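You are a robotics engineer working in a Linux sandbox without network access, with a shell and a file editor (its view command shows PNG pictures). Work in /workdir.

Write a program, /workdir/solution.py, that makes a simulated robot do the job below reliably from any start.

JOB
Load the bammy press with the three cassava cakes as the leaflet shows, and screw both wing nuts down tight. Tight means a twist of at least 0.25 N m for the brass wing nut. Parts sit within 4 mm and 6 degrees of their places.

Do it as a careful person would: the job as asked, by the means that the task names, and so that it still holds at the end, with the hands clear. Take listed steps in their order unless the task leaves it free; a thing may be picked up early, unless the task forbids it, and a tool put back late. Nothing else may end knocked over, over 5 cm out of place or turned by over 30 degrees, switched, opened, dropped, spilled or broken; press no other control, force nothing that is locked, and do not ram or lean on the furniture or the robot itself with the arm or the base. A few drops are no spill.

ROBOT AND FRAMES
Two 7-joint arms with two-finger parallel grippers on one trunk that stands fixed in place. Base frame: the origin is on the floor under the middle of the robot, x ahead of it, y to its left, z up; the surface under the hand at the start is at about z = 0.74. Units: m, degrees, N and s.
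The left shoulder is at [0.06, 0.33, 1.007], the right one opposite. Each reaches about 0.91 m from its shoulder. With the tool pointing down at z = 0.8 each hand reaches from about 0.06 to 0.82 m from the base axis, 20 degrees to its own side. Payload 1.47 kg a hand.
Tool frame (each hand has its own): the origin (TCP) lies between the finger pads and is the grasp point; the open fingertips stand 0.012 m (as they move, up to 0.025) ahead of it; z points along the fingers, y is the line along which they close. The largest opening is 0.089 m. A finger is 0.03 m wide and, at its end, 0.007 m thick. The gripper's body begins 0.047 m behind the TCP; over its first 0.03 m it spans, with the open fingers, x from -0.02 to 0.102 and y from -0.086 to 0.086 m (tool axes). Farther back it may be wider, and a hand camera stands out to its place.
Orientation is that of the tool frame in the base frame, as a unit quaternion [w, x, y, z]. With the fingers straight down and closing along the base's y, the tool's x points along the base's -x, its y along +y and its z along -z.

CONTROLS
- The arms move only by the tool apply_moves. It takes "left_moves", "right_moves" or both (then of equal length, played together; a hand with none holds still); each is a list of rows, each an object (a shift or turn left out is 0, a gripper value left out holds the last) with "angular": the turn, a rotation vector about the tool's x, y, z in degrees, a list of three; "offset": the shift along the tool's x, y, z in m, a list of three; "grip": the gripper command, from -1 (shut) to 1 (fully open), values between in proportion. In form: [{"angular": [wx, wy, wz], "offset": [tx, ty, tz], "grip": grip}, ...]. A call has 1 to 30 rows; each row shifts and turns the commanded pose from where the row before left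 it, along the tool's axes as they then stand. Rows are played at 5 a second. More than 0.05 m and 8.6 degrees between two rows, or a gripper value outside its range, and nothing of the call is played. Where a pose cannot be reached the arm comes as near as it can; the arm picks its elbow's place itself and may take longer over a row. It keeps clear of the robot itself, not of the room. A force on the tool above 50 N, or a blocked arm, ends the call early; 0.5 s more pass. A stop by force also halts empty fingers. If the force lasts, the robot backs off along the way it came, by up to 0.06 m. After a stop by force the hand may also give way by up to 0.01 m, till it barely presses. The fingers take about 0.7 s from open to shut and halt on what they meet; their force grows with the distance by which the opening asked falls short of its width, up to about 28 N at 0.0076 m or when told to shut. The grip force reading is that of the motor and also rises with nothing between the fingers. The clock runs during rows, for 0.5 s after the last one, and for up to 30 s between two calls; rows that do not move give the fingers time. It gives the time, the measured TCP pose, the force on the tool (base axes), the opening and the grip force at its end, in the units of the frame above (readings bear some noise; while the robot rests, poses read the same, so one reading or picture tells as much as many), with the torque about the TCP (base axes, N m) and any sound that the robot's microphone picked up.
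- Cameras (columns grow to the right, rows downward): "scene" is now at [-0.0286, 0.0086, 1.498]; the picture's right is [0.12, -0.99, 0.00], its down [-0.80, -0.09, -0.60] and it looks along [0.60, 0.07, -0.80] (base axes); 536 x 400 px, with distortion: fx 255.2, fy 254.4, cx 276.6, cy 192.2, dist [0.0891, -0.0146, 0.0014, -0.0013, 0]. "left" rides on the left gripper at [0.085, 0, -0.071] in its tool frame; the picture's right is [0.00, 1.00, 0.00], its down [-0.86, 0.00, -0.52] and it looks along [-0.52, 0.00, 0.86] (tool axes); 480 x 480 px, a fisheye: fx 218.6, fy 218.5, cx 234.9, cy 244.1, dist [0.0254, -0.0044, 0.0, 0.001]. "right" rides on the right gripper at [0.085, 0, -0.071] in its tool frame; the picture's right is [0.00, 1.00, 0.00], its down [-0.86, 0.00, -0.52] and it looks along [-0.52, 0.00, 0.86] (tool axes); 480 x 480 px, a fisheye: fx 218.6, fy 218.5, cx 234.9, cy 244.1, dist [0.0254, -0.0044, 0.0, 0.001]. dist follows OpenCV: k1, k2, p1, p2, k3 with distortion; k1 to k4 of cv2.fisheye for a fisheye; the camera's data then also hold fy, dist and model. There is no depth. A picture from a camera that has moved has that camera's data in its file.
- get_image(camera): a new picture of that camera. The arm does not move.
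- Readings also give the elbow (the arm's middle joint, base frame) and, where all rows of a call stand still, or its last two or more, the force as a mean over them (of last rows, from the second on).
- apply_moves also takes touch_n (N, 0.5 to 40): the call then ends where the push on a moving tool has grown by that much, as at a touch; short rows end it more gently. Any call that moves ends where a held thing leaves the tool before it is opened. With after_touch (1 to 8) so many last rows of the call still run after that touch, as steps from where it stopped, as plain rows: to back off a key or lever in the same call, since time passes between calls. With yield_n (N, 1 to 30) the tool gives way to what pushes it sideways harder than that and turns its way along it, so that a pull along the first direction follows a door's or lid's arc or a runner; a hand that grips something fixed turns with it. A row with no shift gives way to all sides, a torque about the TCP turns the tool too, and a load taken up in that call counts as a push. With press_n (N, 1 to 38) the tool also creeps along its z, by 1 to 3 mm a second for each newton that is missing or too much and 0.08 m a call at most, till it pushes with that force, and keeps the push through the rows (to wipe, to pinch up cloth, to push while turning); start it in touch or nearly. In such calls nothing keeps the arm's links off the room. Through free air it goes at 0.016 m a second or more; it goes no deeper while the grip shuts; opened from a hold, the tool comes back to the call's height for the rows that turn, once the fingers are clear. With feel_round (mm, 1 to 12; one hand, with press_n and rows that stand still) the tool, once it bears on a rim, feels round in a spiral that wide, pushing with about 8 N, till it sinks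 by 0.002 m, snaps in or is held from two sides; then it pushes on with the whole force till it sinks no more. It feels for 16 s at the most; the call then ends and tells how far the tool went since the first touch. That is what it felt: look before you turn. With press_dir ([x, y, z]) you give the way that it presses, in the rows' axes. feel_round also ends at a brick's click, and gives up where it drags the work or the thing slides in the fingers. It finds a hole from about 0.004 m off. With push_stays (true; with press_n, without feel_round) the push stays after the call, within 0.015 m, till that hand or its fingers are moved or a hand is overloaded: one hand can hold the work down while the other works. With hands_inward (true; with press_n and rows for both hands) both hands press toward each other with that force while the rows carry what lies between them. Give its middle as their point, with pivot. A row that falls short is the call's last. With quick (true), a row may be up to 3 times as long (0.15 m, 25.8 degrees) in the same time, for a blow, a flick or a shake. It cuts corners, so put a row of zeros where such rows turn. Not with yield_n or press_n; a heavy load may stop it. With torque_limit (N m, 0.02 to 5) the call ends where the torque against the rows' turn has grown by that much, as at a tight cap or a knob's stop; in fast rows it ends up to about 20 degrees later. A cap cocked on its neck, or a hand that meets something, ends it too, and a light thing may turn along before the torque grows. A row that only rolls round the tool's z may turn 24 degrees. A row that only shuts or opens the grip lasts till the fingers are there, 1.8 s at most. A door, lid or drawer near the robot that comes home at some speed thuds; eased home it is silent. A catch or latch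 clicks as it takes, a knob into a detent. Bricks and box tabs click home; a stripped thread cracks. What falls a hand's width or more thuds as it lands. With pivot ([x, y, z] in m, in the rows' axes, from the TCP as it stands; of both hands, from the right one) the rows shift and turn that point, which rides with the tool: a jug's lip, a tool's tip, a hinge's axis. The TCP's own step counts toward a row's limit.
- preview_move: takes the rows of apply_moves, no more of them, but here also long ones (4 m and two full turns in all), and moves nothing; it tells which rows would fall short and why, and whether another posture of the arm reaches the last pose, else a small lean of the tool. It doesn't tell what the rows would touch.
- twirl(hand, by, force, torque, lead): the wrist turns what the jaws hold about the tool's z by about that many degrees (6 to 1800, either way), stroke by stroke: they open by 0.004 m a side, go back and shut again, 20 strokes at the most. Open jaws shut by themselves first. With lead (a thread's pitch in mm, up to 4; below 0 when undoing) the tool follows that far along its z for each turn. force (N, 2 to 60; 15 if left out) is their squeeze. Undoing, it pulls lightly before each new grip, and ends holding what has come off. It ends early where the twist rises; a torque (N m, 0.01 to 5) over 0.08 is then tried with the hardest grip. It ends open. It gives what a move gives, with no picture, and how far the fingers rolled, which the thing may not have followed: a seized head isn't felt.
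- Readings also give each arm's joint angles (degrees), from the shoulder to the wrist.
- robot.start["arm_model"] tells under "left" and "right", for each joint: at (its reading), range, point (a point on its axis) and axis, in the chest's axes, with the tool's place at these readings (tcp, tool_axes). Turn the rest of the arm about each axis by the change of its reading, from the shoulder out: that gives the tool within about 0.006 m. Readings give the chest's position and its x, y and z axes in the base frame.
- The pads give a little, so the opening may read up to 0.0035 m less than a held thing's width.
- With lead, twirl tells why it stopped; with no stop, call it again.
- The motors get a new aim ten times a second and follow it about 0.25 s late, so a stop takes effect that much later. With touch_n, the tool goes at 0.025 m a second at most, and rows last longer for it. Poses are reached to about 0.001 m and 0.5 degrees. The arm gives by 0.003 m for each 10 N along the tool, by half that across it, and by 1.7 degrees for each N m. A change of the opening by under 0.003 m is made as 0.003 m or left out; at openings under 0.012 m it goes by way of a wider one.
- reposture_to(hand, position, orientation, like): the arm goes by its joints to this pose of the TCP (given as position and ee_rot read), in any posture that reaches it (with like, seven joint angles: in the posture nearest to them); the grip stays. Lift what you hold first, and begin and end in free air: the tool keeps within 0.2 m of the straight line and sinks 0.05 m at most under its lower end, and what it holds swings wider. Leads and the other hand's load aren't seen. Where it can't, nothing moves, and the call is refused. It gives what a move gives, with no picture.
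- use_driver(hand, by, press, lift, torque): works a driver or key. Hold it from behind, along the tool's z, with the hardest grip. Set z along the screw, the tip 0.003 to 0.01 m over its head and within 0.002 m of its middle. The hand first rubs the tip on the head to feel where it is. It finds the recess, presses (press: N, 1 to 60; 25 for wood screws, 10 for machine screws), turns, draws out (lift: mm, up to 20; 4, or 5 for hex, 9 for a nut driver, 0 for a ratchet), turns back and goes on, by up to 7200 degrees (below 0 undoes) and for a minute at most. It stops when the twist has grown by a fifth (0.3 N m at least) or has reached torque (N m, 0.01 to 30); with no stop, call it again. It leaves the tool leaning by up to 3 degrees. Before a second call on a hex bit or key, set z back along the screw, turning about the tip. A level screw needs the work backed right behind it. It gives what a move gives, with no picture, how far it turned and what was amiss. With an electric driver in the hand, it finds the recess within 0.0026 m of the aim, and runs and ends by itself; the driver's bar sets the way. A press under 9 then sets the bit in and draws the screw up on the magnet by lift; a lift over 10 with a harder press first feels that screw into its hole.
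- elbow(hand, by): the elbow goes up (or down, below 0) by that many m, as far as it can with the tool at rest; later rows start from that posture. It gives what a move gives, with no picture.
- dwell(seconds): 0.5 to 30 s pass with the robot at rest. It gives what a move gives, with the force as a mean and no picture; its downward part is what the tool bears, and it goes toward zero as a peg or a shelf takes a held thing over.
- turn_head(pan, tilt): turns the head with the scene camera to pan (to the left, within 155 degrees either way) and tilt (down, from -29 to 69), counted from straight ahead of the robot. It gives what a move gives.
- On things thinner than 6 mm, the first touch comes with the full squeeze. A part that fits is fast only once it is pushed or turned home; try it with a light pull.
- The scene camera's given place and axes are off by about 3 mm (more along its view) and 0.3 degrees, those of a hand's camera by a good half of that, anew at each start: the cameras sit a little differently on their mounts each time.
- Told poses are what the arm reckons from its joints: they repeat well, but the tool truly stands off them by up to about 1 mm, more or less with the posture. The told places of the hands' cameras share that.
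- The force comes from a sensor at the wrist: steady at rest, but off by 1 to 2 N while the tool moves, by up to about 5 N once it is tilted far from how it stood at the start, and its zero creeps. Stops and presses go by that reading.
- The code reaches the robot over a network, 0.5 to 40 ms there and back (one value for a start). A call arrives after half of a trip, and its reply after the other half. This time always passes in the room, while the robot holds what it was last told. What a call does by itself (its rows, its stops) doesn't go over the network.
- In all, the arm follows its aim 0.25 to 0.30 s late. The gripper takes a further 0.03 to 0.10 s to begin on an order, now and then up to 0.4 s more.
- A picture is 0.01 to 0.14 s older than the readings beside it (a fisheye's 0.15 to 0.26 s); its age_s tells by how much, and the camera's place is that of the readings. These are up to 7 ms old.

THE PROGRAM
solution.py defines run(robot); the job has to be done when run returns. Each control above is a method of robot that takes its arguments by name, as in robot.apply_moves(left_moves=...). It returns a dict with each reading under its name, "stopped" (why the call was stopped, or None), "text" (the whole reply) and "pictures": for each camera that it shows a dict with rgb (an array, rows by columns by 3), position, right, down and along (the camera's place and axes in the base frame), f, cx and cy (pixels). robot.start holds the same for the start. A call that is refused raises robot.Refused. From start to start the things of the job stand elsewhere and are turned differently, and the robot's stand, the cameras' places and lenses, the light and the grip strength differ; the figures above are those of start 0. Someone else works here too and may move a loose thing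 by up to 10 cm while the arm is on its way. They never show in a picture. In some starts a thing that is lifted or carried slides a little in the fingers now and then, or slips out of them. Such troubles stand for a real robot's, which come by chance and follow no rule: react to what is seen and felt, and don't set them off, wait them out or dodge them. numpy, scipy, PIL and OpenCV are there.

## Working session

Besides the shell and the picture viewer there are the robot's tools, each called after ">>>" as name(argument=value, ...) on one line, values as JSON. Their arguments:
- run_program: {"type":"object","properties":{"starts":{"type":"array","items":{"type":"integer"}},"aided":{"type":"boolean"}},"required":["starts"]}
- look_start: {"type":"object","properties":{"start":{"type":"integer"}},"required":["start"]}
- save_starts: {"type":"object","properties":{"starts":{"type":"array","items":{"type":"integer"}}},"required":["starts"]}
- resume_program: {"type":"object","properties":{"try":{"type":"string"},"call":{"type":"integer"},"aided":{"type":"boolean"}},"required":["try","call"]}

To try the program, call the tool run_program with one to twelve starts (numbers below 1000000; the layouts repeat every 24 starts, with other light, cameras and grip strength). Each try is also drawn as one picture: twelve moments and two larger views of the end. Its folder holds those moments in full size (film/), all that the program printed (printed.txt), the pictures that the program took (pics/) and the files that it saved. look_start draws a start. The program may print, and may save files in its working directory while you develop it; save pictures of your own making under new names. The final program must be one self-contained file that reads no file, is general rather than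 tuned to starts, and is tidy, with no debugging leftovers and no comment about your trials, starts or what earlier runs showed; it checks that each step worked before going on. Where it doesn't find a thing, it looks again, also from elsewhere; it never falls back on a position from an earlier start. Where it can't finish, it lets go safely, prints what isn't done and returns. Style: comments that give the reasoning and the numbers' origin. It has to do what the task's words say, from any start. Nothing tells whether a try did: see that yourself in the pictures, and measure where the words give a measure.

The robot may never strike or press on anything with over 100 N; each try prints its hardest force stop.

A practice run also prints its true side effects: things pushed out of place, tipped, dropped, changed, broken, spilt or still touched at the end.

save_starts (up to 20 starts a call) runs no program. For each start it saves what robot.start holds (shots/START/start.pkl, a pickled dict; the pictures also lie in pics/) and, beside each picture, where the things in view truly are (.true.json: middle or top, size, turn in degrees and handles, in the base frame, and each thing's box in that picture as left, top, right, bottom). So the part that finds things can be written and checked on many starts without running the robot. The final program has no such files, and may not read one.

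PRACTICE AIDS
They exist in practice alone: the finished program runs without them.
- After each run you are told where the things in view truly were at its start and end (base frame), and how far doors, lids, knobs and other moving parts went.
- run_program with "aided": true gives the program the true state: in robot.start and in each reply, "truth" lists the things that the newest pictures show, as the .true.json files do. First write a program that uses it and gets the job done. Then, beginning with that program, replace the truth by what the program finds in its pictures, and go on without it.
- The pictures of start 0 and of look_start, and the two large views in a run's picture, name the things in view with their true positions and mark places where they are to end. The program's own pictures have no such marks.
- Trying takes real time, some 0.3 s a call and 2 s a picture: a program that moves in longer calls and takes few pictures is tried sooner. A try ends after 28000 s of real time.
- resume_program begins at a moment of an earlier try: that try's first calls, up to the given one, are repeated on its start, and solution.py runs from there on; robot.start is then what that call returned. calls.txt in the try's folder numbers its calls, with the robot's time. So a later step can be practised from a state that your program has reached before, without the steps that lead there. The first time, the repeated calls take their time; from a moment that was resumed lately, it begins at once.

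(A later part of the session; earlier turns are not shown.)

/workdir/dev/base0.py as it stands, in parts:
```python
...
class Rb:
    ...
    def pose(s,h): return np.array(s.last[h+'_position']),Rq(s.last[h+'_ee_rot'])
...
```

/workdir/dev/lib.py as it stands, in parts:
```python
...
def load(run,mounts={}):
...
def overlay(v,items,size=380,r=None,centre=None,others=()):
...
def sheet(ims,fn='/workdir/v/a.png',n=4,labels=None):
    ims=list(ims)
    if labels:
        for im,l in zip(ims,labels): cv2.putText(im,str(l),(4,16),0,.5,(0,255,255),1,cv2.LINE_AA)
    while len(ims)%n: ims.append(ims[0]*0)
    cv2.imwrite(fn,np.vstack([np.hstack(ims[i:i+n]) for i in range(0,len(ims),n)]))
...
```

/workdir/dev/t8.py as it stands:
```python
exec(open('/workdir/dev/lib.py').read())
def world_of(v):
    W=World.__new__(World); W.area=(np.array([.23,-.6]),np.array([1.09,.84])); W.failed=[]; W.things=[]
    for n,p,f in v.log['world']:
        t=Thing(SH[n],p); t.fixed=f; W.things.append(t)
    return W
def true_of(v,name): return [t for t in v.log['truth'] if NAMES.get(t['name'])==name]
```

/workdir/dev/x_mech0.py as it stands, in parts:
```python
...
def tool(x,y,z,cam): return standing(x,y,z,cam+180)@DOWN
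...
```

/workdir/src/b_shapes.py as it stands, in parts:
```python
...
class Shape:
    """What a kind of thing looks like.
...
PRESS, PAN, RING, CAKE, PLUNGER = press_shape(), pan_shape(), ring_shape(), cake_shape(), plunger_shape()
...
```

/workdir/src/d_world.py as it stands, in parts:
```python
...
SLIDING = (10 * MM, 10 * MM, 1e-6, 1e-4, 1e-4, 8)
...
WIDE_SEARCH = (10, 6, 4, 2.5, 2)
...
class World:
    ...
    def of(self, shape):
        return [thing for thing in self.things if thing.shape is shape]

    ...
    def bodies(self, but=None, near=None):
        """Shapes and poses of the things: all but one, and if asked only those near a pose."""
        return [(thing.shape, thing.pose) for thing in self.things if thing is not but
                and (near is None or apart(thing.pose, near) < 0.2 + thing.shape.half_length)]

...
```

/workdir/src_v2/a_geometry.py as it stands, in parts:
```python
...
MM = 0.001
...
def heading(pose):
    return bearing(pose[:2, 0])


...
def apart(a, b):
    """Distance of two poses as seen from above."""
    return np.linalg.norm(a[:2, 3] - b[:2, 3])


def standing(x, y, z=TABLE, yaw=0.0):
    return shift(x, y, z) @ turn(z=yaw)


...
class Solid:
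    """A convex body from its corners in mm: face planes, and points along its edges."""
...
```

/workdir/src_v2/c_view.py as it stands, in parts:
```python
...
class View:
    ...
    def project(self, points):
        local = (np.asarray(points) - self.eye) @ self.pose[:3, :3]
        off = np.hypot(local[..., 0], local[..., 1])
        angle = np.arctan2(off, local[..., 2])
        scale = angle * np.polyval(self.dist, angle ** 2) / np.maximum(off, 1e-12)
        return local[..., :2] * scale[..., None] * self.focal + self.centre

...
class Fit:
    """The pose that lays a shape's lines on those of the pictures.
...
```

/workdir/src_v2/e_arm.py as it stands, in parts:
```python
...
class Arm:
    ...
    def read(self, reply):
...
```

>>> run_program(starts=[144,145,146,147,148,149,152,154,155,160,162,163], aided=true)

```text
start 144: the program ran to its end; ended at 805 s after 536 calls; force stops 0; side effects: none; picture: runs/029_start144/film.png
truly, at the start (base frame, m): drip pan middle [0.484, 0.473, 0.749], turned -19.0 degrees; pierced ring middle [0.731, 0.635, 0.759], turned 31.0 degrees; cassava cake middle [0.485, -0.184, 0.763], turned -124.0 degrees; wooden plunger middle [0.41, 0.026, 0.763], turned 43.0 degrees; pierced ring middle [0.731, 0.406, 0.759], turned -16.0 degrees; cassava cake middle [0.363, -0.275, 0.751], turned -43.0 degrees; wooden plunger middle [0.69, -0.141, 0.763], turned 129.0 degrees; pierced ring middle [0.503, 0.205, 0.759], turned 124.0 degrees; cassava cake middle [0.735, -0.341, 0.751], turned 23.0 degrees; wooden plunger middle [0.61, -0.407, 0.763], turned -11.0 degrees; press bar middle [0.699, 0.102, 0.751], turned -90.0 degrees; brass wing nut middle [0.723, 0.491, 0.752], turned -34.0 degrees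; brass wing nut middle [0.798, -0.079, 0.752], turned -146.0 degrees; cassava board middle [0.471, -0.192, 0.746], turned -111.0 degrees
truly, at the end (base frame, m): drip pan middle [0.587, 0.121, 0.779], turned -90.0 degrees; pierced ring middle [0.586, 0.045, 0.793], turned 105.0 degrees; wooden plunger middle [0.586, 0.197, 0.819], turned 103.0 degrees; pierced ring middle [0.587, 0.197, 0.793], turned -32.0 degrees; wooden plunger middle [0.588, 0.121, 0.819], turned -110.0 degrees; pierced ring middle [0.587, 0.121, 0.793], turned 34.0 degrees; wooden plunger middle [0.588, 0.045, 0.819], turned 17.0 degrees; press bar middle [0.808, 0.15, 0.757], turned -87.0 degrees; brass wing nut middle [0.723, 0.491, 0.752], turned -34.0 degrees; brass wing nut middle [0.798, -0.079, 0.752], turned -146.0 degrees; cassava board middle [0.471, -0.192, 0.746], turned -111.0 degrees
Trying again: forced drop.
Trying again: no bar can be taken.
Trying again: no bar can be taken.
Trying again: no bar can be taken.
Trying again: no bar can be taken.
Trying again: no bar can be taken.
Trying again: no bar can be taken.
Trying again: no bar can be taken.
Trying again: no bar can be taken.
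Trying again: no bar can be taken.
Trying again: no bar can be taken.
Trying again: no bar can be taken.
Not finished, as no bar could be put in its place. Still to be put in: bar, nut, nut.
real time 1107 pictures 105

start 145: the program ran to its end; ended at 1472 s after 1013 calls; force stops 0; side effects: none; picture: runs/029_start145/film.png
truly, at the start (base frame, m): drip pan middle [0.585, 0.39, 0.749], turned 82.0 degrees; pierced ring middle [0.725, 0.614, 0.759], turned -43.0 degrees; cassava cake middle [0.775, -0.106, 0.751], turned 117.0 degrees; wooden plunger middle [0.708, -0.403, 0.763], turned 81.0 degrees; pierced ring middle [0.776, 0.465, 0.759], turned 56.0 degrees; cassava cake middle [0.462, 0.035, 0.751], turned -8.0 degrees; wooden plunger middle [0.638, -0.315, 0.763], turned -8.0 degrees; pierced ring middle [0.359, 0.252, 0.759], turned 174.0 degrees; cassava cake middle [0.632, -0.198, 0.751], turned 47.0 degrees; wooden plunger middle [0.519, -0.453, 0.763], turned -17.0 degrees; press bar middle [0.77, 0.18, 0.751], turned -80.0 degrees; brass wing nut middle [0.478, 0.165, 0.752], turned 105.0 degrees; brass wing nut middle [0.364, 0.022, 0.752], turned 63.0 degrees; cassava board middle [0.538, -0.265, 0.746], turned -90.0 degrees
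truly, at the end (base frame, m): drip pan middle [0.589, 0.07, 0.779], turned 90.0 degrees; pierced ring middle [0.589, 0.07, 0.793], turned -118.0 degrees; wooden plunger middle [0.588, 0.07, 0.819], turned -158.0 degrees; pierced ring middle [0.589, -0.005, 0.793], turned 162.0 degrees; wooden plunger middle [0.589, 0.144, 0.819], turned -128.0 degrees; pierced ring middle [0.589, 0.145, 0.793], turned 24.0 degrees; wooden plunger middle [0.588, -0.006, 0.819], turned 26.0 degrees; press bar middle [0.588, 0.069, 0.853], turned -90.0 degrees; brass wing nut middle [0.588, 0.218, 0.876], turned -149.0 degrees; brass wing nut middle [0.588, -0.078, 0.876], turned 49.0 degrees; cassava board middle [0.538, -0.265, 0.746], turned -90.0 degrees
Trying again: the right arm did not get where it was sent (stopped in row 10 (right hand): the held thing left the tool; the commanded pose is now the measured one).
Trying again: forced drop.
Trying again: forced drop.
Trying again: the left arm did not get where it was sent (stopped in row 3 (left hand): the held thing left the tool; the commanded pose is now the measured one).
Trying again: forced drop.
Trying again: the right arm did not get where it was sent (stopped in row 6 (right hand): the held thing left the tool; the commanded pose is now the measured one).
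Trying again: no nut can be taken.
Trying again: no nut can be taken.
Trying again: no nut can be taken.
Trying again: no nut can be taken.
Trying again: no nut can be taken.
Trying again: no nut can be taken.
The press is loaded and both wing nuts are tight.
real time 2154 pictures 152

start 146: the program ran to its end; ended at 1308 s after 921 calls; force stops 0; side effects: none; picture: runs/029_start146/film.png
truly, at the start (base frame, m): drip pan middle [0.447, 0.215, 0.749], turned 87.0 degrees; pierced ring middle [0.654, 0.481, 0.759], turned -117.0 degrees; cassava cake middle [0.496, -0.429, 0.751], turned -131.0 degrees; wooden plunger middle [0.639, -0.535, 0.763], turned -31.0 degrees; pierced ring middle [0.903, 0.302, 0.759], turned 136.0 degrees; cassava cake middle [0.761, -0.469, 0.751], turned -51.0 degrees; wooden plunger middle [0.444, -0.024, 0.763], turned -60.0 degrees; pierced ring middle [0.572, 0.257, 0.759], turned -127.0 degrees; cassava cake middle [0.694, -0.187, 0.757], turned 136.0 degrees; wooden plunger middle [0.91, -0.353, 0.763], turned 42.0 degrees; press bar middle [0.742, 0.043, 0.751], turned 86.0 degrees; brass wing nut middle [0.783, 0.274, 0.752], turned -150.0 degrees; brass wing nut middle [0.769, -0.317, 0.752], turned -168.0 degrees
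truly, at the end (base frame, m): drip pan middle [0.639, 0.02, 0.779], turned 90.0 degrees; pierced ring middle [0.639, 0.097, 0.793], turned 63.0 degrees; wooden plunger middle [0.638, 0.021, 0.819], turned 89.0 degrees; pierced ring middle [0.639, -0.056, 0.793], turned -116.0 degrees; wooden plunger middle [0.639, 0.097, 0.819], turned 128.0 degrees; pierced ring middle [0.639, 0.021, 0.793], turned -104.0 degrees; wooden plunger middle [0.64, -0.056, 0.819], turned -80.0 degrees; press bar middle [0.637, 0.021, 0.853], turned 90.0 degrees; brass wing nut middle [0.638, 0.168, 0.876], turned -153.0 degrees; brass wing nut middle [0.638, -0.128, 0.876], turned -77.0 degrees; cassava board middle [0.623, -0.31, 0.746], turned -93.0 degrees
Trying again: the pan is not where it was.
Trying again: the left arm did not get where it was sent (stopped in row 9 (left hand): the held thing left the tool; the commanded pose is now the measured one).
Trying again: the left arm did not get where it was sent (stopped in row 3 (left hand): the held thing left the tool; the commanded pose is now the measured one).
Trying again: the left arm did not get where it was sent (stopped in row 6 (left hand): the held thing left the tool; the commanded pose is now the measured one).
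Trying again: the left arm did not get where it was sent (stopped in row 27 (left hand): the held thing left the tool; the commanded pose is now the measured one).
Trying again: the left arm did not get where it was sent (stopped in row 13 (left hand): the held thing left the tool; the commanded pose is now the measured one).
Trying again: forced drop.
Trying again: forced drop.
The press is loaded and both wing nuts are tight.
real time 2038 pictures 143

start 147: the program ran to its end; ended at 1093 s after 752 calls; force stops 0; side effects: none; picture: runs/029_start147/film.png
truly, at the start (base frame, m): drip pan middle [0.599, 0.325, 0.749], turned -160.0 degrees; pierced ring middle [0.888, 0.346, 0.759], turned 172.0 degrees; cassava cake middle [0.676, -0.39, 0.751], turned -57.0 degrees; wooden plunger middle [0.576, -0.28, 0.763], turned -25.0 degrees; pierced ring middle [0.549, 0.523, 0.759], turned -44.0 degrees; cassava cake middle [0.523, -0.424, 0.758], turned -103.0 degrees; wooden plunger middle [0.467, 0.031, 0.763], turned 112.0 degrees; pierced ring middle [0.446, 0.147, 0.759], turned 55.0 degrees; cassava cake middle [0.487, -0.245, 0.763], turned -166.0 degrees; wooden plunger middle [0.763, -0.367, 0.763], turned 45.0 degrees; press bar middle [0.733, 0.02, 0.751], turned 103.0 degrees; brass wing nut middle [0.768, 0.251, 0.752], turned -13.0 degrees; brass wing nut middle [0.722, -0.221, 0.752], turned 135.0 degrees; cassava board middle [0.469, -0.331, 0.746], turned -92.0 degrees
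truly, at the end (base frame, m): drip pan middle [0.588, 0.02, 0.779], turned 90.0 degrees; pierced ring middle [0.589, -0.056, 0.793], turned -69.0 degrees; wooden plunger middle [0.586, 0.02, 0.819], turned 99.0 degrees; pierced ring middle [0.589, 0.095, 0.793], turned -90.0 degrees; wooden plunger middle [0.59, 0.094, 0.819], turned 109.0 degrees; pierced ring middle [0.588, 0.02, 0.793], turned 54.0 degrees; wooden plunger middle [0.589, -0.056, 0.819], turned 75.0 degrees; press bar middle [0.588, 0.019, 0.853], turned 90.0 degrees; brass wing nut middle [0.588, 0.168, 0.876], turned -110.0 degrees; brass wing nut middle [0.588, -0.128, 0.876], turned -112.0 degrees; cassava board middle [0.469, -0.331, 0.746], turned -92.0 degrees
Trying again: forced drop.
Trying again: the left arm did not get where it was sent (None).
Trying again: the left arm did not get where it was sent (None).
Trying again: forced drop.
The press is loaded and both wing nuts are tight.
real time 1779 pictures 110

start 148: the program ran to its end; ended at 1154 s after 792 calls; force stops 0; side effects: none; picture: runs/029_start148/film.png
truly, at the start (base frame, m): drip pan middle [0.539, 0.564, 0.749], turned -88.0 degrees; pierced ring middle [0.641, 0.674, 0.759], turned 144.0 degrees; cassava cake middle [0.496, 0.249, 0.751], turned 28.0 degrees; wooden plunger middle [0.413, 0.189, 0.763], turned 96.0 degrees; pierced ring middle [0.64, 0.522, 0.759], turned -5.0 degrees; cassava cake middle [0.45, -0.246, 0.751], turned -79.0 degrees; wooden plunger middle [0.651, -0.271, 0.763], turned 100.0 degrees; pierced ring middle [0.739, 0.408, 0.759], turned -150.0 degrees; cassava cake middle [0.667, -0.073, 0.751], turned 133.0 degrees; wooden plunger middle [0.802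, 0.006, 0.763], turned -40.0 degrees; press bar middle [0.822, 0.527, 0.751], turned -90.0 degrees; brass wing nut middle [0.341, 0.332, 0.752], turned 170.0 degrees; brass wing nut middle [0.697, 0.165, 0.752], turned -101.0 degrees; cassava board middle [0.538, -0.115, 0.746], turned -90.0 degrees
truly, at the end (base frame, m): drip pan middle [0.588, 0.219, 0.779], turned -91.0 degrees; pierced ring middle [0.589, 0.295, 0.793], turned -36.0 degrees; wooden plunger middle [0.589, 0.293, 0.819], turned 97.0 degrees; pierced ring middle [0.588, 0.22, 0.793], turned -36.0 degrees; wooden plunger middle [0.588, 0.143, 0.819], turned -21.0 degrees; pierced ring middle [0.588, 0.143, 0.793], turned 15.0 degrees; wooden plunger middle [0.589, 0.22, 0.819], turned 20.0 degrees; press bar middle [0.588, 0.22, 0.853], turned -90.0 degrees; brass wing nut middle [0.588, 0.072, 0.876], turned 79.0 degrees; brass wing nut middle [0.588, 0.368, 0.876], turned -94.0 degrees
Trying again: the left arm did not get where it was sent (stopped in row 7 (left hand): the held thing left the tool; the commanded pose is now the measured one).
Trying again: the cake is not where it was.
Trying again: forced drop.
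Trying again: forced drop.
Trying again: forced drop.
The press is loaded and both wing nuts are tight.
real time 1730 pictures 119

start 149: the program ran to its end; ended at 1082 s after 746 calls; force stops 0; side effects: none; picture: runs/029_start149/film.png
truly, at the start (base frame, m): drip pan middle [0.351, 0.256, 0.749], turned 70.0 degrees; pierced ring middle [0.565, 0.582, 0.759], turned 15.0 degrees; cassava cake middle [0.398, -0.232, 0.751], turned 64.0 degrees; wooden plunger middle [0.479, 0.228, 0.763], turned -79.0 degrees; pierced ring middle [0.56, 0.449, 0.759], turned 84.0 degrees; cassava cake middle [0.543, -0.287, 0.751], turned 24.0 degrees; wooden plunger middle [0.838, -0.128, 0.763], turned 26.0 degrees; pierced ring middle [0.679, 0.492, 0.759], turned 64.0 degrees; cassava cake middle [0.638, 0.005, 0.751], turned -144.0 degrees; wooden plunger middle [0.728, -0.151, 0.763], turned 67.0 degrees; press bar middle [0.757, 0.271, 0.751], turned -90.0 degrees; brass wing nut middle [0.468, 0.605, 0.752], turned -123.0 degrees; brass wing nut middle [0.729, 0.043, 0.752], turned 55.0 degrees; cassava board middle [0.46, -0.132, 0.746], turned -85.0 degrees
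truly, at the end (base frame, m): drip pan middle [0.588, 0.221, 0.779], turned 90.0 degrees; pierced ring middle [0.589, 0.297, 0.793], turned -166.0 degrees; wooden plunger middle [0.588, 0.297, 0.819], turned -20.0 degrees; pierced ring middle [0.588, 0.144, 0.793], turned -142.0 degrees; wooden plunger middle [0.588, 0.222, 0.819], turned 85.0 degrees; pierced ring middle [0.588, 0.221, 0.793], turned 34.0 degrees; wooden plunger middle [0.588, 0.145, 0.819], turned -54.0 degrees; press bar middle [0.588, 0.219, 0.853], turned 90.0 degrees; brass wing nut middle [0.588, 0.368, 0.876], turned -133.0 degrees; brass wing nut middle [0.588, 0.072, 0.876], turned -54.0 degrees
Trying again: forced drop.
Trying again: forced drop.
Trying again: forced drop.
The press is loaded and both wing nuts are tight.
real time 1594 pictures 110

start 152: the program ran to its end; ended at 1069 s after 739 calls; force stops 0; side effects: none; picture: runs/029_start152/film.png
truly, at the start (base frame, m): drip pan middle [0.38, 0.365, 0.749], turned -81.0 degrees; pierced ring middle [0.743, 0.257, 0.759], turned 178.0 degrees; cassava cake middle [0.403, -0.192, 0.763], turned -71.0 degrees; wooden plunger middle [0.837, -0.271, 0.763], turned -173.0 degrees; pierced ring middle [0.53, 0.393, 0.759], turned -75.0 degrees; cassava cake middle [0.502, 0.013, 0.751], turned -61.0 degrees; wooden plunger middle [0.378, 0.062, 0.763], turned -178.0 degrees; pierced ring middle [0.647, 0.317, 0.759], turned -158.0 degrees; cassava cake middle [0.653, -0.426, 0.751], turned 145.0 degrees; wooden plunger middle [0.751, -0.358, 0.763], turned 145.0 degrees; press bar middle [0.799, -0.029, 0.751], turned 87.0 degrees; brass wing nut middle [0.703, 0.458, 0.752], turned -46.0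 degrees; brass wing nut middle [0.701, -0.144, 0.752], turned 153.0 degrees; cassava board middle [0.468, -0.257, 0.746], turned -67.0 degrees
truly, at the end (base frame, m): drip pan middle [0.589, 0.07, 0.779], turned -90.0 degrees; pierced ring middle [0.589, -0.006, 0.793], turned -17.0 degrees; wooden plunger middle [0.589, -0.006, 0.819], turned -98.0 degrees; pierced ring middle [0.589, 0.145, 0.793], turned 121.0 degrees; wooden plunger middle [0.589, 0.145, 0.819], turned 60.0 degrees; pierced ring middle [0.59, 0.07, 0.793], turned 178.0 degrees; wooden plunger middle [0.59, 0.07, 0.819], turned -97.0 degrees; press bar middle [0.587, 0.071, 0.853], turned 90.0 degrees; brass wing nut middle [0.588, 0.218, 0.876], turned -106.0 degrees; brass wing nut middle [0.588, -0.078, 0.876], turned 107.0 degrees; cassava board middle [0.468, -0.257, 0.746], turned -67.0 degrees
Trying again: the ring is not where it was.
Trying again: forced drop.
Trying again: forced drop.
Trying again: forced drop.
The press is loaded and both wing nuts are tight.
real time 1590 pictures 114

start 154: the program ran to its end; ended at 1328 s after 909 calls; force stops 0; side effects: none; picture: runs/029_start154/film.png
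truly, at the start (base frame, m): drip pan middle [0.461, 0.3, 0.749], turned 78.0 degrees; pierced ring middle [0.872, 0.451, 0.759], turned 62.0 degrees; cassava cake middle [0.64, -0.044, 0.76], turned -153.0 degrees; wooden plunger middle [0.747, -0.177, 0.763], turned 105.0 degrees; pierced ring middle [0.707, 0.521, 0.759], turned 63.0 degrees; cassava cake middle [0.774, -0.091, 0.751], turned 91.0 degrees; wooden plunger middle [0.514, 0.101, 0.763], turned 12.0 degrees; pierced ring middle [0.53, 0.513, 0.759], turned -173.0 degrees; cassava cake middle [0.538, 0.012, 0.751], turned -125.0 degrees; wooden plunger middle [0.669, -0.371, 0.763], turned 66.0 degrees; press bar middle [0.769, 0.195, 0.751], turned 87.0 degrees; brass wing nut middle [0.682, 0.411, 0.752], turned -138.0 degrees; brass wing nut middle [0.865, -0.148, 0.752], turned -158.0 degrees; cassava board middle [0.591, -0.178, 0.746], turned -97.0 degrees
truly, at the end (base frame, m): drip pan middle [0.638, 0.17, 0.779], turned 90.0 degrees; pierced ring middle [0.638, 0.094, 0.793], turned 151.0 degrees; wooden plunger middle [0.637, 0.171, 0.819], turned 165.0 degrees; pierced ring middle [0.638, 0.246, 0.793], turned -118.0 degrees; wooden plunger middle [0.638, 0.247, 0.819], turned 86.0 degrees; pierced ring middle [0.637, 0.17, 0.793], turned 142.0 degrees; wooden plunger middle [0.638, 0.093, 0.819], turned -57.0 degrees; press bar middle [0.638, 0.17, 0.853], turned 90.0 degrees; brass wing nut middle [0.638, 0.318, 0.876], turned -121.0 degrees; brass wing nut middle [0.638, 0.022, 0.876], turned -104.0 degrees
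Trying again: the cake is not seen to sit in its place.
Trying again: the left arm did not get where it was sent (stopped in row 3 (left hand): the held thing left the tool; the commanded pose is now the measured one).
Trying again: the left arm did not get where it was sent (stopped in row 12 (left hand): the held thing left the tool; the commanded pose is now the measured one).
Trying again: the left arm did not get where it was sent (stopped in row 8 (left hand): the held thing left the tool; the commanded pose is now the measured one).
Trying again: forced drop.
Trying again: forced drop.
Trying again: no nut can be taken.
The press is loaded and both wing nuts are tight.
real time 1926 pictures 137

start 155: the program ran to its end; ended at 1073 s after 740 calls; force stops 0; side effects: none; picture: runs/029_start155/film.png
truly, at the start (base frame, m): drip pan middle [0.525, 0.368, 0.749], turned -4.0 degrees; pierced ring middle [0.8, 0.446, 0.759], turned 108.0 degrees; cassava cake middle [0.501, -0.325, 0.763], turned -12.0 degrees; wooden plunger middle [0.595, -0.179, 0.763], turned 153.0 degrees; pierced ring middle [0.54, 0.514, 0.759], turned -134.0 degrees; cassava cake middle [0.411, -0.282, 0.757], turned -25.0 degrees; wooden plunger middle [0.682, -0.234, 0.763], turned 163.0 degrees; pierced ring middle [0.456, 0.152, 0.759], turned -113.0 degrees; cassava cake middle [0.755, -0.302, 0.751], turned 94.0 degrees; wooden plunger middle [0.382, 0.051, 0.763], turned -32.0 degrees; press bar middle [0.746, 0.008, 0.751], turned 83.0 degrees; brass wing nut middle [0.744, 0.533, 0.752], turned 36.0 degrees; brass wing nut middle [0.702, -0.375, 0.752], turned 68.0 degrees; cassava board middle [0.475, -0.209, 0.746], turned -92.0 degrees
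truly, at the end (base frame, m): drip pan middle [0.589, 0.121, 0.779], turned -90.0 degrees; pierced ring middle [0.589, 0.046, 0.793], turned -162.0 degrees; wooden plunger middle [0.59, 0.12, 0.819], turned -84.0 degrees; pierced ring middle [0.589, 0.197, 0.793], turned -165.0 degrees; wooden plunger middle [0.589, 0.046, 0.819], turned 178.0 degrees; pierced ring middle [0.589, 0.12, 0.793], turned -113.0 degrees; wooden plunger middle [0.59, 0.197, 0.819], turned 28.0 degrees; press bar middle [0.587, 0.12, 0.853], turned -90.0 degrees; brass wing nut middle [0.588, 0.268, 0.876], turned 53.0 degrees; brass wing nut middle [0.588, -0.028, 0.876], turned 90.0 degrees; cassava board middle [0.475, -0.209, 0.746], turned -92.0 degrees
Trying again: forced drop.
Trying again: the left arm did not get where it was sent (stopped in row 12 (left hand): the held thing left the tool; the commanded pose is now the measured one).
Trying again: forced drop.
Trying again: forced drop.
The press is loaded and both wing nuts are tight.
real time 1547 pictures 114

start 160: the program ran to its end; ended at 1179 s after 855 calls; force stops 0; side effects: none; picture: runs/029_start160/film.png
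truly, at the start (base frame, m): drip pan middle [0.492, 0.52, 0.749], turned 15.0 degrees; pierced ring middle [0.727, 0.558, 0.759], turned -152.0 degrees; cassava cake middle [0.686, -0.084, 0.751], turned -110.0 degrees; wooden plunger middle [0.442, 0.081, 0.763], turned -86.0 degrees; pierced ring middle [0.502, 0.685, 0.759], turned -68.0 degrees; cassava cake middle [0.744, -0.209, 0.751], turned -28.0 degrees; wooden plunger middle [0.781, -0.045, 0.763], turned 82.0 degrees; pierced ring middle [0.441, 0.266, 0.759], turned -123.0 degrees; cassava cake middle [0.661, -0.286, 0.751], turned -60.0 degrees; wooden plunger middle [0.696, -0.003, 0.763], turned 178.0 degrees; press bar middle [0.767, 0.217, 0.751], turned -96.0 degrees; brass wing nut middle [0.691, 0.437, 0.752], turned -154.0 degrees; brass wing nut middle [0.394, -0.068, 0.752], turned 44.0 degrees; cassava board middle [0.538, -0.115, 0.746], turned -90.0 degrees
truly, at the end (base frame, m): drip pan middle [0.589, 0.221, 0.779], turned -90.0 degrees; pierced ring middle [0.589, 0.146, 0.793], turned -16.0 degrees; cassava cake middle [0.589, 0.3, 0.797], turned -3.0 degrees; wooden plunger middle [0.442, 0.081, 0.763], turned -86.0 degrees; pierced ring middle [0.589, 0.298, 0.793], turned -129.0 degrees; cassava cake middle [0.744, -0.209, 0.751], turned -28.0 degrees; wooden plunger middle [0.781, -0.045, 0.763], turned 82.0 degrees; pierced ring middle [0.59, 0.221, 0.793], turned -124.0 degrees; cassava cake middle [0.661, -0.286, 0.751], turned -60.0 degrees; wooden plunger middle [0.696, -0.003, 0.763], turned 178.0 degrees; press bar middle [0.767, 0.217, 0.751], turned -96.0 degrees; brass wing nut middle [0.691, 0.437, 0.752], turned -154.0 degrees; brass wing nut middle [0.394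, -0.068, 0.752], turned 44.0 degrees
Trying again: the cake is not seen to sit in its place.
Trying again: the cake is not where it was.
Trying again: the cake is not where it was.
Trying again: the cake is not found.
Trying again: the cake is not where it was.
Trying again: the cake is not where it was.
Trying again: the cake is not where it was.
Trying again: the cake is not found.
Trying again: the cake is not where it was.
Trying again: the cake is not found.
Not finished, as no cake could be put in its place. Still to be put in: cake, cake, cake, plunger, plunger, plunger, bar, nut, nut.
real time 1556 pictures 166

start 162: the program ran to its end; ended at 1242 s after 858 calls; force stops 0; side effects: none; picture: runs/029_start162/film.png
truly, at the start (base frame, m): drip pan middle [0.536, 0.45, 0.749], turned 70.0 degrees; pierced ring middle [0.769, 0.53, 0.759], turned 177.0 degrees; cassava cake middle [0.487, -0.205, 0.763], turned -71.0 degrees; wooden plunger middle [0.613, -0.163, 0.763], turned 138.0 degrees; pierced ring middle [0.714, 0.343, 0.759], turned -178.0 degrees; cassava cake middle [0.656, -0.295, 0.751], turned -20.0 degrees; wooden plunger middle [0.427, 0.116, 0.763], turned 90.0 degrees; pierced ring middle [0.481, 0.231, 0.759], turned 1.0 degrees; cassava cake middle [0.74, -0.332, 0.751], turned 113.0 degrees; wooden plunger middle [0.474, -0.387, 0.763], turned 3.0 degrees; press bar middle [0.734, 0.082, 0.751], turned -101.0 degrees; brass wing nut middle [0.689, 0.585, 0.752], turned 165.0 degrees; brass wing nut middle [0.716, -0.164, 0.752], turned -101.0 degrees; cassava board middle [0.472, -0.208, 0.746], turned -99.0 degrees
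truly, at the end (base frame, m): drip pan middle [0.588, 0.119, 0.779], turned 90.0 degrees; pierced ring middle [0.589, 0.119, 0.793], turned 83.0 degrees; wooden plunger middle [0.589, 0.12, 0.819], turned -100.0 degrees; pierced ring middle [0.588, 0.044, 0.793], turned -87.0 degrees; wooden plunger middle [0.589, 0.196, 0.819], turned 148.0 degrees; pierced ring middle [0.589, 0.195, 0.793], turned -179.0 degrees; wooden plunger middle [0.588, 0.045, 0.819], turned 32.0 degrees; press bar middle [0.587, 0.12, 0.853], turned 90.0 degrees; brass wing nut middle [0.588, 0.268, 0.876], turned -140.0 degrees; brass wing nut middle [0.588, -0.028, 0.876], turned 72.0 degrees; cassava board middle [0.472, -0.208, 0.746], turned -99.0 degrees
Trying again: the ring is not where it was.
Trying again: the left arm did not get where it was sent (stopped in row 14 (left hand): the held thing left the tool; the commanded pose is now the measured one).
Trying again: forced drop.
Trying again: the left arm did not get where it was sent (stopped in row 3 (left hand): the held thing left the tool; the commanded pose is now the measured one).
Trying again: the left arm did not get where it was sent (stopped in row 6 (left hand): the held thing left the tool; the commanded pose is now the measured one).
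Trying again: forced drop.
Trying again: the nut did not come up with the hand.
The press is loaded and both wing nuts are tight.
real time 1969 pictures 130

start 163: the program ran to its end; ended at 1223 s after 803 calls; force stops 0; side effects: none; picture: runs/029_start163/film.png
truly, at the start (base frame, m): drip pan middle [0.408, 0.337, 0.749], turned 57.0 degrees; pierced ring middle [0.623, 0.408, 0.759], turned 151.0 degrees; cassava cake middle [0.414, -0.129, 0.763], turned -147.0 degrees; wooden plunger middle [0.619, -0.204, 0.763], turned -179.0 degrees; pierced ring middle [0.756, 0.414, 0.759], turned 63.0 degrees; cassava cake middle [0.742, -0.356, 0.751], turned 89.0 degrees; wooden plunger middle [0.745, -0.248, 0.763], turned 126.0 degrees; pierced ring middle [0.671, 0.319, 0.759], turned 88.0 degrees; cassava cake middle [0.386, 0.001, 0.751], turned -131.0 degrees; wooden plunger middle [0.902, -0.213, 0.763], turned -106.0 degrees; press bar middle [0.718, 0.07, 0.751], turned -90.0 degrees; brass wing nut middle [0.67, 0.052, 0.752], turned -74.0 degrees; brass wing nut middle [0.697, -0.169, 0.752], turned 104.0 degrees; cassava board middle [0.422, -0.168, 0.746], turned -96.0 degrees
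truly, at the end (base frame, m): drip pan middle [0.587, 0.07, 0.779], turned 90.0 degrees; pierced ring middle [0.588, 0.146, 0.793], turned -15.0 degrees; wooden plunger middle [0.589, 0.071, 0.819], turned -60.0 degrees; pierced ring middle [0.587, -0.005, 0.793], turned -146.0 degrees; wooden plunger middle [0.587, -0.004, 0.819], turned 142.0 degrees; pierced ring middle [0.588, 0.071, 0.793], turned 73.0 degrees; wooden plunger middle [0.589, 0.146, 0.819], turned 135.0 degrees; press bar middle [0.588, 0.069, 0.853], turned -90.0 degrees; brass wing nut middle [0.588, -0.078, 0.876], turned 27.0 degrees; brass wing nut middle [0.588, 0.218, 0.876], turned -153.0 degrees; cassava board middle [0.422, -0.168, 0.746], turned -96.0 degrees
Trying again: forced drop.
Trying again: no bar can be taken.
Trying again: forced drop.
Trying again: the left arm did not get where it was sent (None).
Trying again: the left arm did not get where it was sent (None).
Trying again: no nut can be taken.
Trying again: the left arm did not get where it was sent (None).
Trying again: the left arm did not get where it was sent (None).
The press is loaded and both wing nuts are tight.
real time 1938 pictures 118
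```

```bash
cd /workdir; for r in 154 160; do echo $r; grep -n -B14 -A16 -m1 "not seen to sit" runs/029_start$r/debug.txt | grep -v "closing" | cut -c1-165; done
```

```text
154
206-   shut #322 t 476 w 42.8 sq 1.9 F -0.5 -0.2 1.1 T -0.03 -0.09 0.01 err 0.3 0.5 0.0 | 0.2 0.3 -0.0  
207-      pic 61 take left #325 t=478
208-   held 0.60 seen-thought 0.0 0.4 -0.4 | 0.0 -0.0 0.0 | true-thought 0.3 -0.1 -0.5 tilt 0 w 42.8 sq 2.0
209-      pic 62 insert left #328 t=485
210-   held 0.62 seen-thought 0.0 -0.5 -1.5 | 0.0 -0.0 0.0 | true-thought 0.2 -0.6 -0.2 tilt 0 w 42.8 sq 1.8
211-   align 0.88 129 [-0.06 -0.17]
212-   over #329 t 487 w 42.8 sq 2.0 F -0.6 -0.1 -0.3 T 0.00 -0.07 0.02 err 0.9 -0.5 -0.6 | -0.1 0.1 0.3  
213-   lowered #330 t 488 w 42.8 sq 2.0 F -0.5 0.1 -0.7 T -0.02 -0.06 0.02 err -0.3 0.5 2.8 | -0.1 0.1 -0.3  
214-      pic 63 advance left #334 t=491
215-   align 0.92 199 [0.04 0.04]
216-   seated? 0.65 off [ 1.03 -0.21 -0.  ] 0.0 free 0.88 [ 4.47 -1.01 -4.29] lean 5.3
217:!! TROUBLE the cake is not seen to sit in its place
218-      pic 64 look_round left #340 t=498
219-      pic 65 look_round left #345 t=505
220-LIES cake 638 94 785 tilt 0 pics 64 65
221-   seated? 0.67 off [0.25 0.41 0.  ] 0.0 free 0.72 [1.73 1.57 0.47] lean 7.1
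222-   seated cake 637.9 93.6 785.0 yaw 90.1 lean 0 | err -0.1 -0.4 -0.0 yaw -30 tilt 0
223-== plunger [0.52 0.1  0.74] left square lean 0 cost 0.0 505.4
224-      pic 66 examine left #350 t=511
225-   measured 0.75 plunger 513.4 100.4 762.8 yaw 1.4 lean 0 | err -0.6 -0.6 -0.2 yaw 12 tilt 0
226-      pic 67 examine left #354 t=515
227-   measured 0.84 plunger 513.1 100.2 762.8 yaw 1.5 lean 0 | err -0.9 -0.8 -0.2 yaw 12 tilt 0
228-   down #356 t 519 w 40.3 sq 0.2 F -0.5 0.0 0.0 T -0.01 -0.08 0.01 err 0.1 -0.7 0.6 | -0.3 0.3 -0.0  
229-   shut #357 t 520 w 23.9 sq 27.7 F -0.7 0.3 0.5 T 0.01 -0.04 0.01 err 0.1 -0.5 0.8 | -0.3 0.3 -0.0  
230-      pic 68 take left #360 t=522
231-   held 0.93 seen-thought 0.0 1.2 -0.9 | -0.0 -0.0 0.0 | true-thought 0.9 0.3 -0.5 tilt 0 w 23.9 sq 28.1
232-      pic 69 insert left #363 t=530
233-   held 0.54 seen-thought 0.0 0.4 -4.0 | -0.0 -0.0 -0.0 | true-thought 1.9 -0.7 1.1 tilt 0 w 23.9 sq 27.9
160
151-   STOPPED apply_moves #243 stopped in row 1 (left hand): the held thing left the tool; the commanded pose is now the measured one
154-   shut #246 t 360 w 42.0 sq 2.2 F 0.0 -0.3 1.3 T 0.06 -0.01 0.00 err -0.4 0.3 -0.8 | 0.1 -0.1 0.1  
155-      pic 48 take left #249 t=362
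156-   held 0.79 seen-thought 0.0 0.1 4.1 | -0.0 0.0 0.0 | true-thought 3.6 0.7 0.4 tilt 0 w 42.0 sq 2.1
157-      pic 49 insert left #252 t=366
158-   held 0.56 seen-thought 0.0 0.1 -0.3 | 0.0 0.0 0.0 | true-thought 3.7 -0.3 -3.5 tilt 0 w 42.0 sq 2.5
159-   align 0.76 142 [-0.03 -0.76]
160-   over #253 t 368 w 42.0 sq 2.3 F 0.0 -0.1 -0.6 T 0.03 -0.02 0.00 err -0.6 -0.3 0.3 | 0.0 0.2 -0.0  
161-   lowered #254 t 370 w 42.0 sq 2.1 F 0.0 -0.4 -0.3 T 0.05 -0.02 0.00 err 0.4 -0.0 2.6 | -0.2 -0.3 -0.0  
162-      pic 50 advance left #258 t=373
163-   align 0.88 199 [-0.08 -0.24]
164-   seated? 0.39 off [ 3.07  0.17 -0.  ] -0.0 free 0.29 [ 3.29  2.29 -0.76] lean 12.5
165:!! TROUBLE the cake is not seen to sit in its place
166-      pic 51 look_round left #264 t=382
167-      pic 52 look_round left #269 t=389
168-LIES cake 589 300 797 tilt 42 pics 51 52
169-   seated? 0.43 off [ 2.05  1.53 -0.  ] -0.0 free 0.69 [ 9.45  2.03 10.07] lean 23.6
170-   seated? 0.34 off [ 2.51 -2.88 -0.  ] -0.0 free 0.54 [ 7.33 -2.54 -7.43] lean 10.9
171-   seated? 0.26 off [ 5.82 -3.14  0.  ] -0.0 free 0.53 [10.82 -8.51 -0.85] lean 7.6
172-   hunted cake ('0.53', array([585.49, 281.64, 819.85]), 'lean 83')
173-   hunted cake 585.4 292.6 821.2 yaw -179.3 lean 83 | err -3.6 -7.4 24.2 yaw -3 tilt 42
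174-== cake [0.59 0.28 0.82] left  lean 11 cost 6.4 389.2
175-      pic 53 look_round left #274 t=402
176-      pic 54 look_round left #279 t=410
177-      pic 55 examine left #284 t=415
178-      odd cake level 0.38 odd 0.53 70 deg
179-   measured 0.53 cake 585.4 296.2 819.2 yaw 1.8 lean 70 | err -3.6 -3.8 22.2 yaw -3 tilt 42
180-      pic 56 examine left #288 t=427
181-      gone cake [0.59 0.3  0.82] 0.28 10
```

```bash
cd /workdir; sed -n 140,153p runs/029_start160/debug.txt | cut -c1-150; python - <<'E'
exec(open('/workdir/dev/t8.py').read())
V=load('029_start160'); ims=[]
for i in (47,48,49,50,51,52,53,55):
    v=V[i]; t=min(true_of(v,'cake'),key=lambda t:np.linalg.norm(t['centre']-(v.tool[:3,3] if i<50 else np.array([.589,.3,.8]))))
    items=[(CAKE.held,v.tool@v.log['held'][1])] if 'held' in v.log else []
    ims.append(overlay(v,items,r=110 if i<51 else 60,centre=v.project(t['centre'])))
sheet(ims,n=4)
E
```

```text
   set down #227 t 335 w 42.0 sq 2.7 F 0.0 -0.4 -0.1 T 0.06 -0.03 -0.01 err 0.2 -0.5 10.3 | -0.1 0.2 0.1 stopped in row 7 (left hand): the force on th
== cake [0.47 0.23 0.74] left square lean 0 cost 0.2 337.1
      pic 46 examine left #234 t=343
      odd cake level 0.58 odd 0.64 30 deg
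   measured 0.58 cake 466.2 221.0 751.0 yaw -104.9 lean 0 | err -2.8 -2.0 0.0 yaw -48 tilt 0
      pic 47 examine left #238 t=348
      odd cake level 0.45 odd 0.74 6 deg
   measured 0.45 cake 466.1 221.1 751.0 yaw -104.9 lean 0 | err -2.9 -1.9 0.0 yaw -48 tilt 0
   down #240 t 353 w 65.5 sq 0.1 F -0.2 -0.1 0.0 T 0.02 -0.05 0.00 err 0.3 0.8 -0.7 | 0.2 -0.2 0.1  
   closing #241 t 354 w 51.6 sq 0.0 F -0.5 -0.1 0.0 T 0.02 -0.08 0.00   
   closing #242 t 355 w 48.8 sq 0.0 F -0.2 0.0 -0.1 T 0.00 -0.04 0.00   
   STOPPED apply_moves #243 stopped in row 1 (left hand): the held thing left the tool; the commanded pose is now the measured one
   closing #244 t 358 w 46.0 sq 0.9 F 0.1 -0.5 -0.2 T 0.06 0.02 0.00   
   closing #245 t 359 w 42.0 sq 2.2 F -0.2 -0.3 0.9 T 0.07 0.00 0.00   
```

View /workdir/v/a.png

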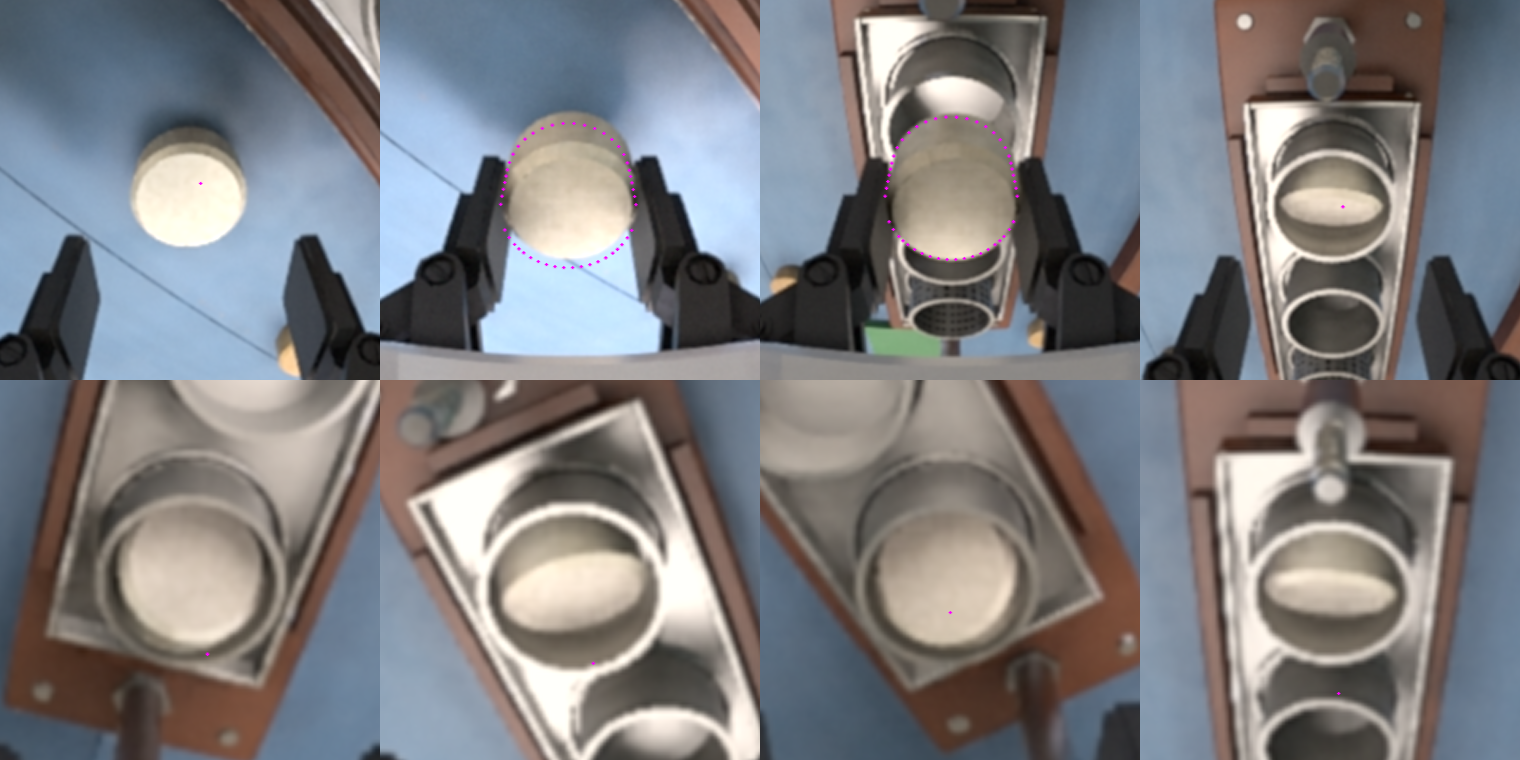

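```bash
cd /workdir; python - <<'E'
import glob,re,collections,numpy as np
D=collections.defaultdict(list)
for f in sorted(glob.glob('runs/02[0189]_*/debug.txt')):
    last=None; pic=None
    for l in open(f):
        m=re.match(r'\s+pic (\d+)',l)
        if m: pic=int(m[1])
        m=re.match(r'\s+measured (\S+) (\w+) .*lean (\d+) \| err (\S+) (\S+) (\S+) .*tilt (\d+)',l)
        if m: last=(m[2],float(m[1]),np.hypot(float(m[4]),float(m[5])),int(m[3]),int(m[7]),f[5:17].strip('/'),pic)
        if l.startswith('   down') and last and last[3]==0: D[last[0]].append(last[1:]); last=None
for k,v in D.items():
    a=np.array([x[:2] for x in v]); print(k,len(v),'score',np.percentile(a[:,0],[0,2,10,50]).round(2),'err',np.percentile(a[:,1],[50,90,98,100]).round(1),[(x[0],round(x[1],1),x[4],x[5]) for x in v if x[0]<.65 and k!='nut' or x[1]>2.8][:12])
E
python - <<'E'
exec(open('/workdir/dev/t8.py').read())
V=load('029_start160'); vs=V[46:48]; W=world_of(vs[1]); t=min(W.of(CAKE),key=lambda t:apart(t.pose,vs[1].tool)); tr=min(true_of(vs[1],'cake'),key=lambda x:np.linalg.norm(x['centre']-t.middle))['centre']
others=W.bodies(t,t.pose); ims=[]
for g in ((-3,-2),(0,0),(3,0),(0,3),(-3,0),(0,-3),(-6,-4)):
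    f=Fit(vs,CAKE,standing(*(tr[:2]+np.array(g)*MM)),SLIDING,WIDE_SEARCH,others); f2=Fit(vs,CAKE,standing(*(tr[:2]+np.array(g)*MM)),SLIDING,(4,2.5,2),others); print(g,'%.2f'%f.score,(f.pose[:2,3]-tr[:2])*1e3,'narrow %.2f'%f2.score,(f2.pose[:2,3]-tr[:2])*1e3)
    if g in((-3,-2),(0,0)): ims+=[overlay(v,[(CAKE,(f if g[0] else f2).pose)],size=300) for v in vs]
sheet(ims)
E
```

```text
pan 57 score [0.89 0.92 0.96 0.99] err [1.4 1.9 2.3 2.4] []
ring 204 score [0.94 0.97 1.   1.  ] err [1.3 2.3 2.8 3.3] [(1.0, np.float64(2.8), '020_start78', 38), (1.0, np.float64(3.3), '020_start79', 34), (1.0, np.float64(2.9), '021_start78', 33), (1.0, np.float64(3.0), '021_start78', 38), (1.0, np.float64(2.8), '028_start121', 50)]
cake 157 score [0.4  0.59 0.78 0.87] err [1.2 2.1 3.5 5.2] [(0.61, np.float64(1.4), '020_start75', 54), (1.0, np.float64(4.1), '020_start78', 46), (0.98, np.float64(3.4), '020_start78', 64), (1.0, np.float64(4.3), '021_start78', 46), (0.94, np.float64(3.2), '021_start78', 64), (0.59, np.float64(1.4), '021_start95', 63), (0.63, np.float64(1.7), '028_start121', 102), (0.53, np.float64(1.5), '028_start121', 123), (0.4, np.float64(5.2), '028_start122', 97), (0.59, np.float64(1.3), '029_start145', 56), (0.59, np.float64(0.0), '029_start154', 60), (0.45, np.float64(3.5), '029_start160', 47)]
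plunger 181 score [0.67 0.76 0.81 0.85] err [1.7 2.8 3.6 5.5] [(0.87, np.float64(5.5), '020_start78', 79), (0.83, np.float64(3.0), '020_start78', 82), (0.84, np.float64(3.1), '020_start86', 60), (0.86, np.float64(5.4), '021_start78', 79), (0.87, np.float64(3.1), '021_start90', 71), (0.83, np.float64(3.0), '021_start90', 76), (0.87, np.float64(3.6), '021_start95', 78), (0.85, np.float64(2.8), '028_start121', 145), (0.85, np.float64(3.1), '028_start123', 96), (0.84, np.float64(3.0), '028_start124', 82), (0.86, np.float64(3.4), '028_start127', 67), (0.86, np.float64(3.7), '028_start127', 87)]
bar 100 score [0.25 0.87 0.94 0.99] err [1.1 1.7 2.3 3. ] [(0.25, np.float64(1.4), '020_start84', 109), (0.94, np.float64(3.0), '029_start146', 112)]
nut 138 score [0.72 0.77 0.8  0.84] err [1.3 2.1 2.4 2.6] []
(-3, -2) 0.44 [-2.7819 -1.8927] narrow 0.44 [-2.7903 -1.9012]
(0, 0) 0.53 [0.8926 0.7963] narrow 0.55 [0.9112 0.7981]
(3, 0) 0.57 [-0.4062  2.176 ] narrow 0.55 [0.8975 0.7799]
(0, 3) 0.54 [0.8998 0.8015] narrow 0.57 [-0.414  2.178]
(-3, 0) 0.55 [0.8897 0.7846] narrow 0.44 [-2.7933 -1.8784]
(0, -3) 0.44 [-2.79   -1.9055] narrow 0.33 [0.4742 0.186 ]
(-6, -4) 0.40 [-2.7738 -1.9571] narrow 0.44 [-2.8451 -1.9048]
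```

View /workdir/v/a.png

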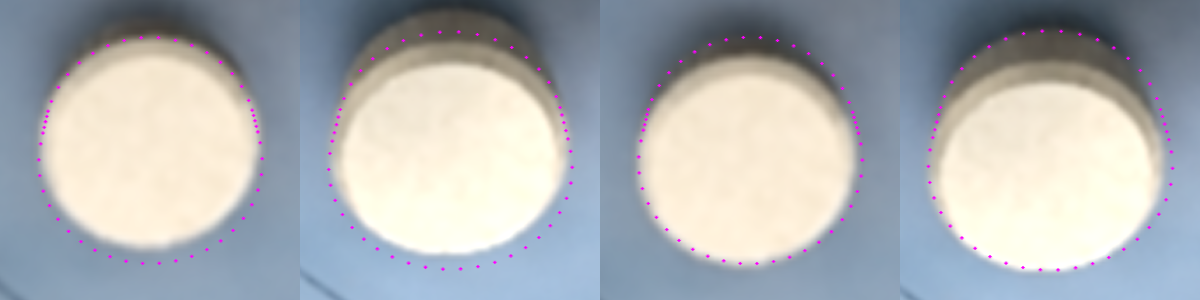

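```bash
cd /workdir; cat > dev/t15.py <<'E'
exec(open('/workdir/dev/t8.py').read())
import re
def dbg(*a): pass
body=CAKE.solids[0]
def squashed(a,b,h=1):
    s=Solid(body.corners/MM*(a,b,h)); return Shape('cake',[s],outlined=[s],mix=CAKE.mix)
SQ={k:squashed(*k) for k in ((1,1),(1,.96),(1,.92),(1.02,.93),(1.03,.87),(.96,.96))}
for run in ('029_start160','029_start154','029_start145','028_start122','028_start121','021_start95','020_start75','029_start147'):
    V=load(run); pic=None; kind=None
    for l in open(f'/workdir/runs/{run}/debug.txt'):
        m=re.match(r'\s+pic (\d+)',l)
        if m: pic=int(m[1])
        m=re.match(r'\s+measured (\S+) cake .*lean 0 \|',l)
        if m: kind=(pic,float(m[1]))
        if l.startswith('   down') and kind:
            if kind[1]<.8:
                vs=V[kind[0]-1:kind[0]+1]; W=world_of(vs[1]); t=min(W.of(CAKE),key=lambda t:apart(t.pose,vs[1].tool)); tr=min(true_of(vs[1],'cake'),key=lambda x:np.linalg.norm(x['centre']-t.middle))['centre']
                others=W.bodies(t,t.pose); out=[]
                for k,s in SQ.items():
                    f=max((Fit(vs,s,standing(*tr[:2],tr[2]-.011,y),SLIDING,(4,2.5,2),others) for y in (range(0,180,30) if k[0]!=k[1] else [0])),key=lambda f:f.score)
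                    out.append('%.2f(%.1f,%d)'%(f.score,1e3*np.linalg.norm(f.pose[:2,3]-tr[:2]),heading(f.pose)%180))
                print(run[4:],kind,'yaw known %d'%(heading(t.pose)%180),*out)
            kind=None
E
python dev/t15.py
```

```text
start160 (47, 0.45) yaw known 75 0.55(1.2,179) 0.84(1.5,32) 0.67(0.8,179) 0.84(1.6,31) 0.62(2.5,155) 0.74(1.0,179)
start154 (42, 0.79) yaw known 178 0.79(0.7,0) 0.69(1.3,118) 0.79(2.3,118) 0.77(1.9,119) 0.70(1.9,118) 0.47(1.6,0)
start154 (60, 0.59) yaw known 14 0.57(0.1,0) 0.82(1.0,26) 0.71(0.9,0) 0.79(0.8,3) 0.60(2.7,147) 0.72(1.5,0)
start145 (56, 0.59) yaw known 14 0.59(1.3,178) 0.88(0.8,23) 0.72(1.3,179) 0.83(0.8,3) 0.65(2.7,82) 0.74(0.0,179)
start122 (97, 0.4) yaw known 59 0.46(0.9,0) 0.68(1.0,55) 0.82(1.3,32) 0.71(1.2,30) 0.53(3.7,150) 0.70(1.6,178)
start121 (102, 0.63) yaw known 120 0.62(1.4,0) 0.90(1.0,25) 0.80(1.4,5) 0.87(1.2,5) 0.72(2.0,30) 0.75(2.0,0)
start121 (110, 0.67) yaw known 15 0.71(1.3,0) 0.91(1.2,2) 0.74(3.2,119) 0.72(1.4,28) 0.61(2.2,29) 0.73(2.3,179)
start121 (116, 0.68) yaw known 0 0.68(2.1,0) 0.97(2.5,152) 0.80(2.7,150) 0.68(2.7,149) 0.50(1.9,179) 0.81(2.4,179)
start121 (123, 0.53) yaw known 150 0.53(1.5,0) 0.82(1.2,1) 0.87(1.4,5) 0.85(1.2,3) 0.68(3.0,31) 0.74(0.8,0)
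start95 (63, 0.59) yaw known 29 0.61(1.3,179) 0.90(1.5,4) 0.71(1.3,56) 0.85(1.5,30) 0.66(1.8,28) 0.73(2.2,1)
start75 (54, 0.61) yaw known 0 0.61(1.3,179) 0.90(0.5,61) 0.68(0.3,60) 0.85(0.6,85) 0.63(3.4,120) 0.73(0.7,178)
```

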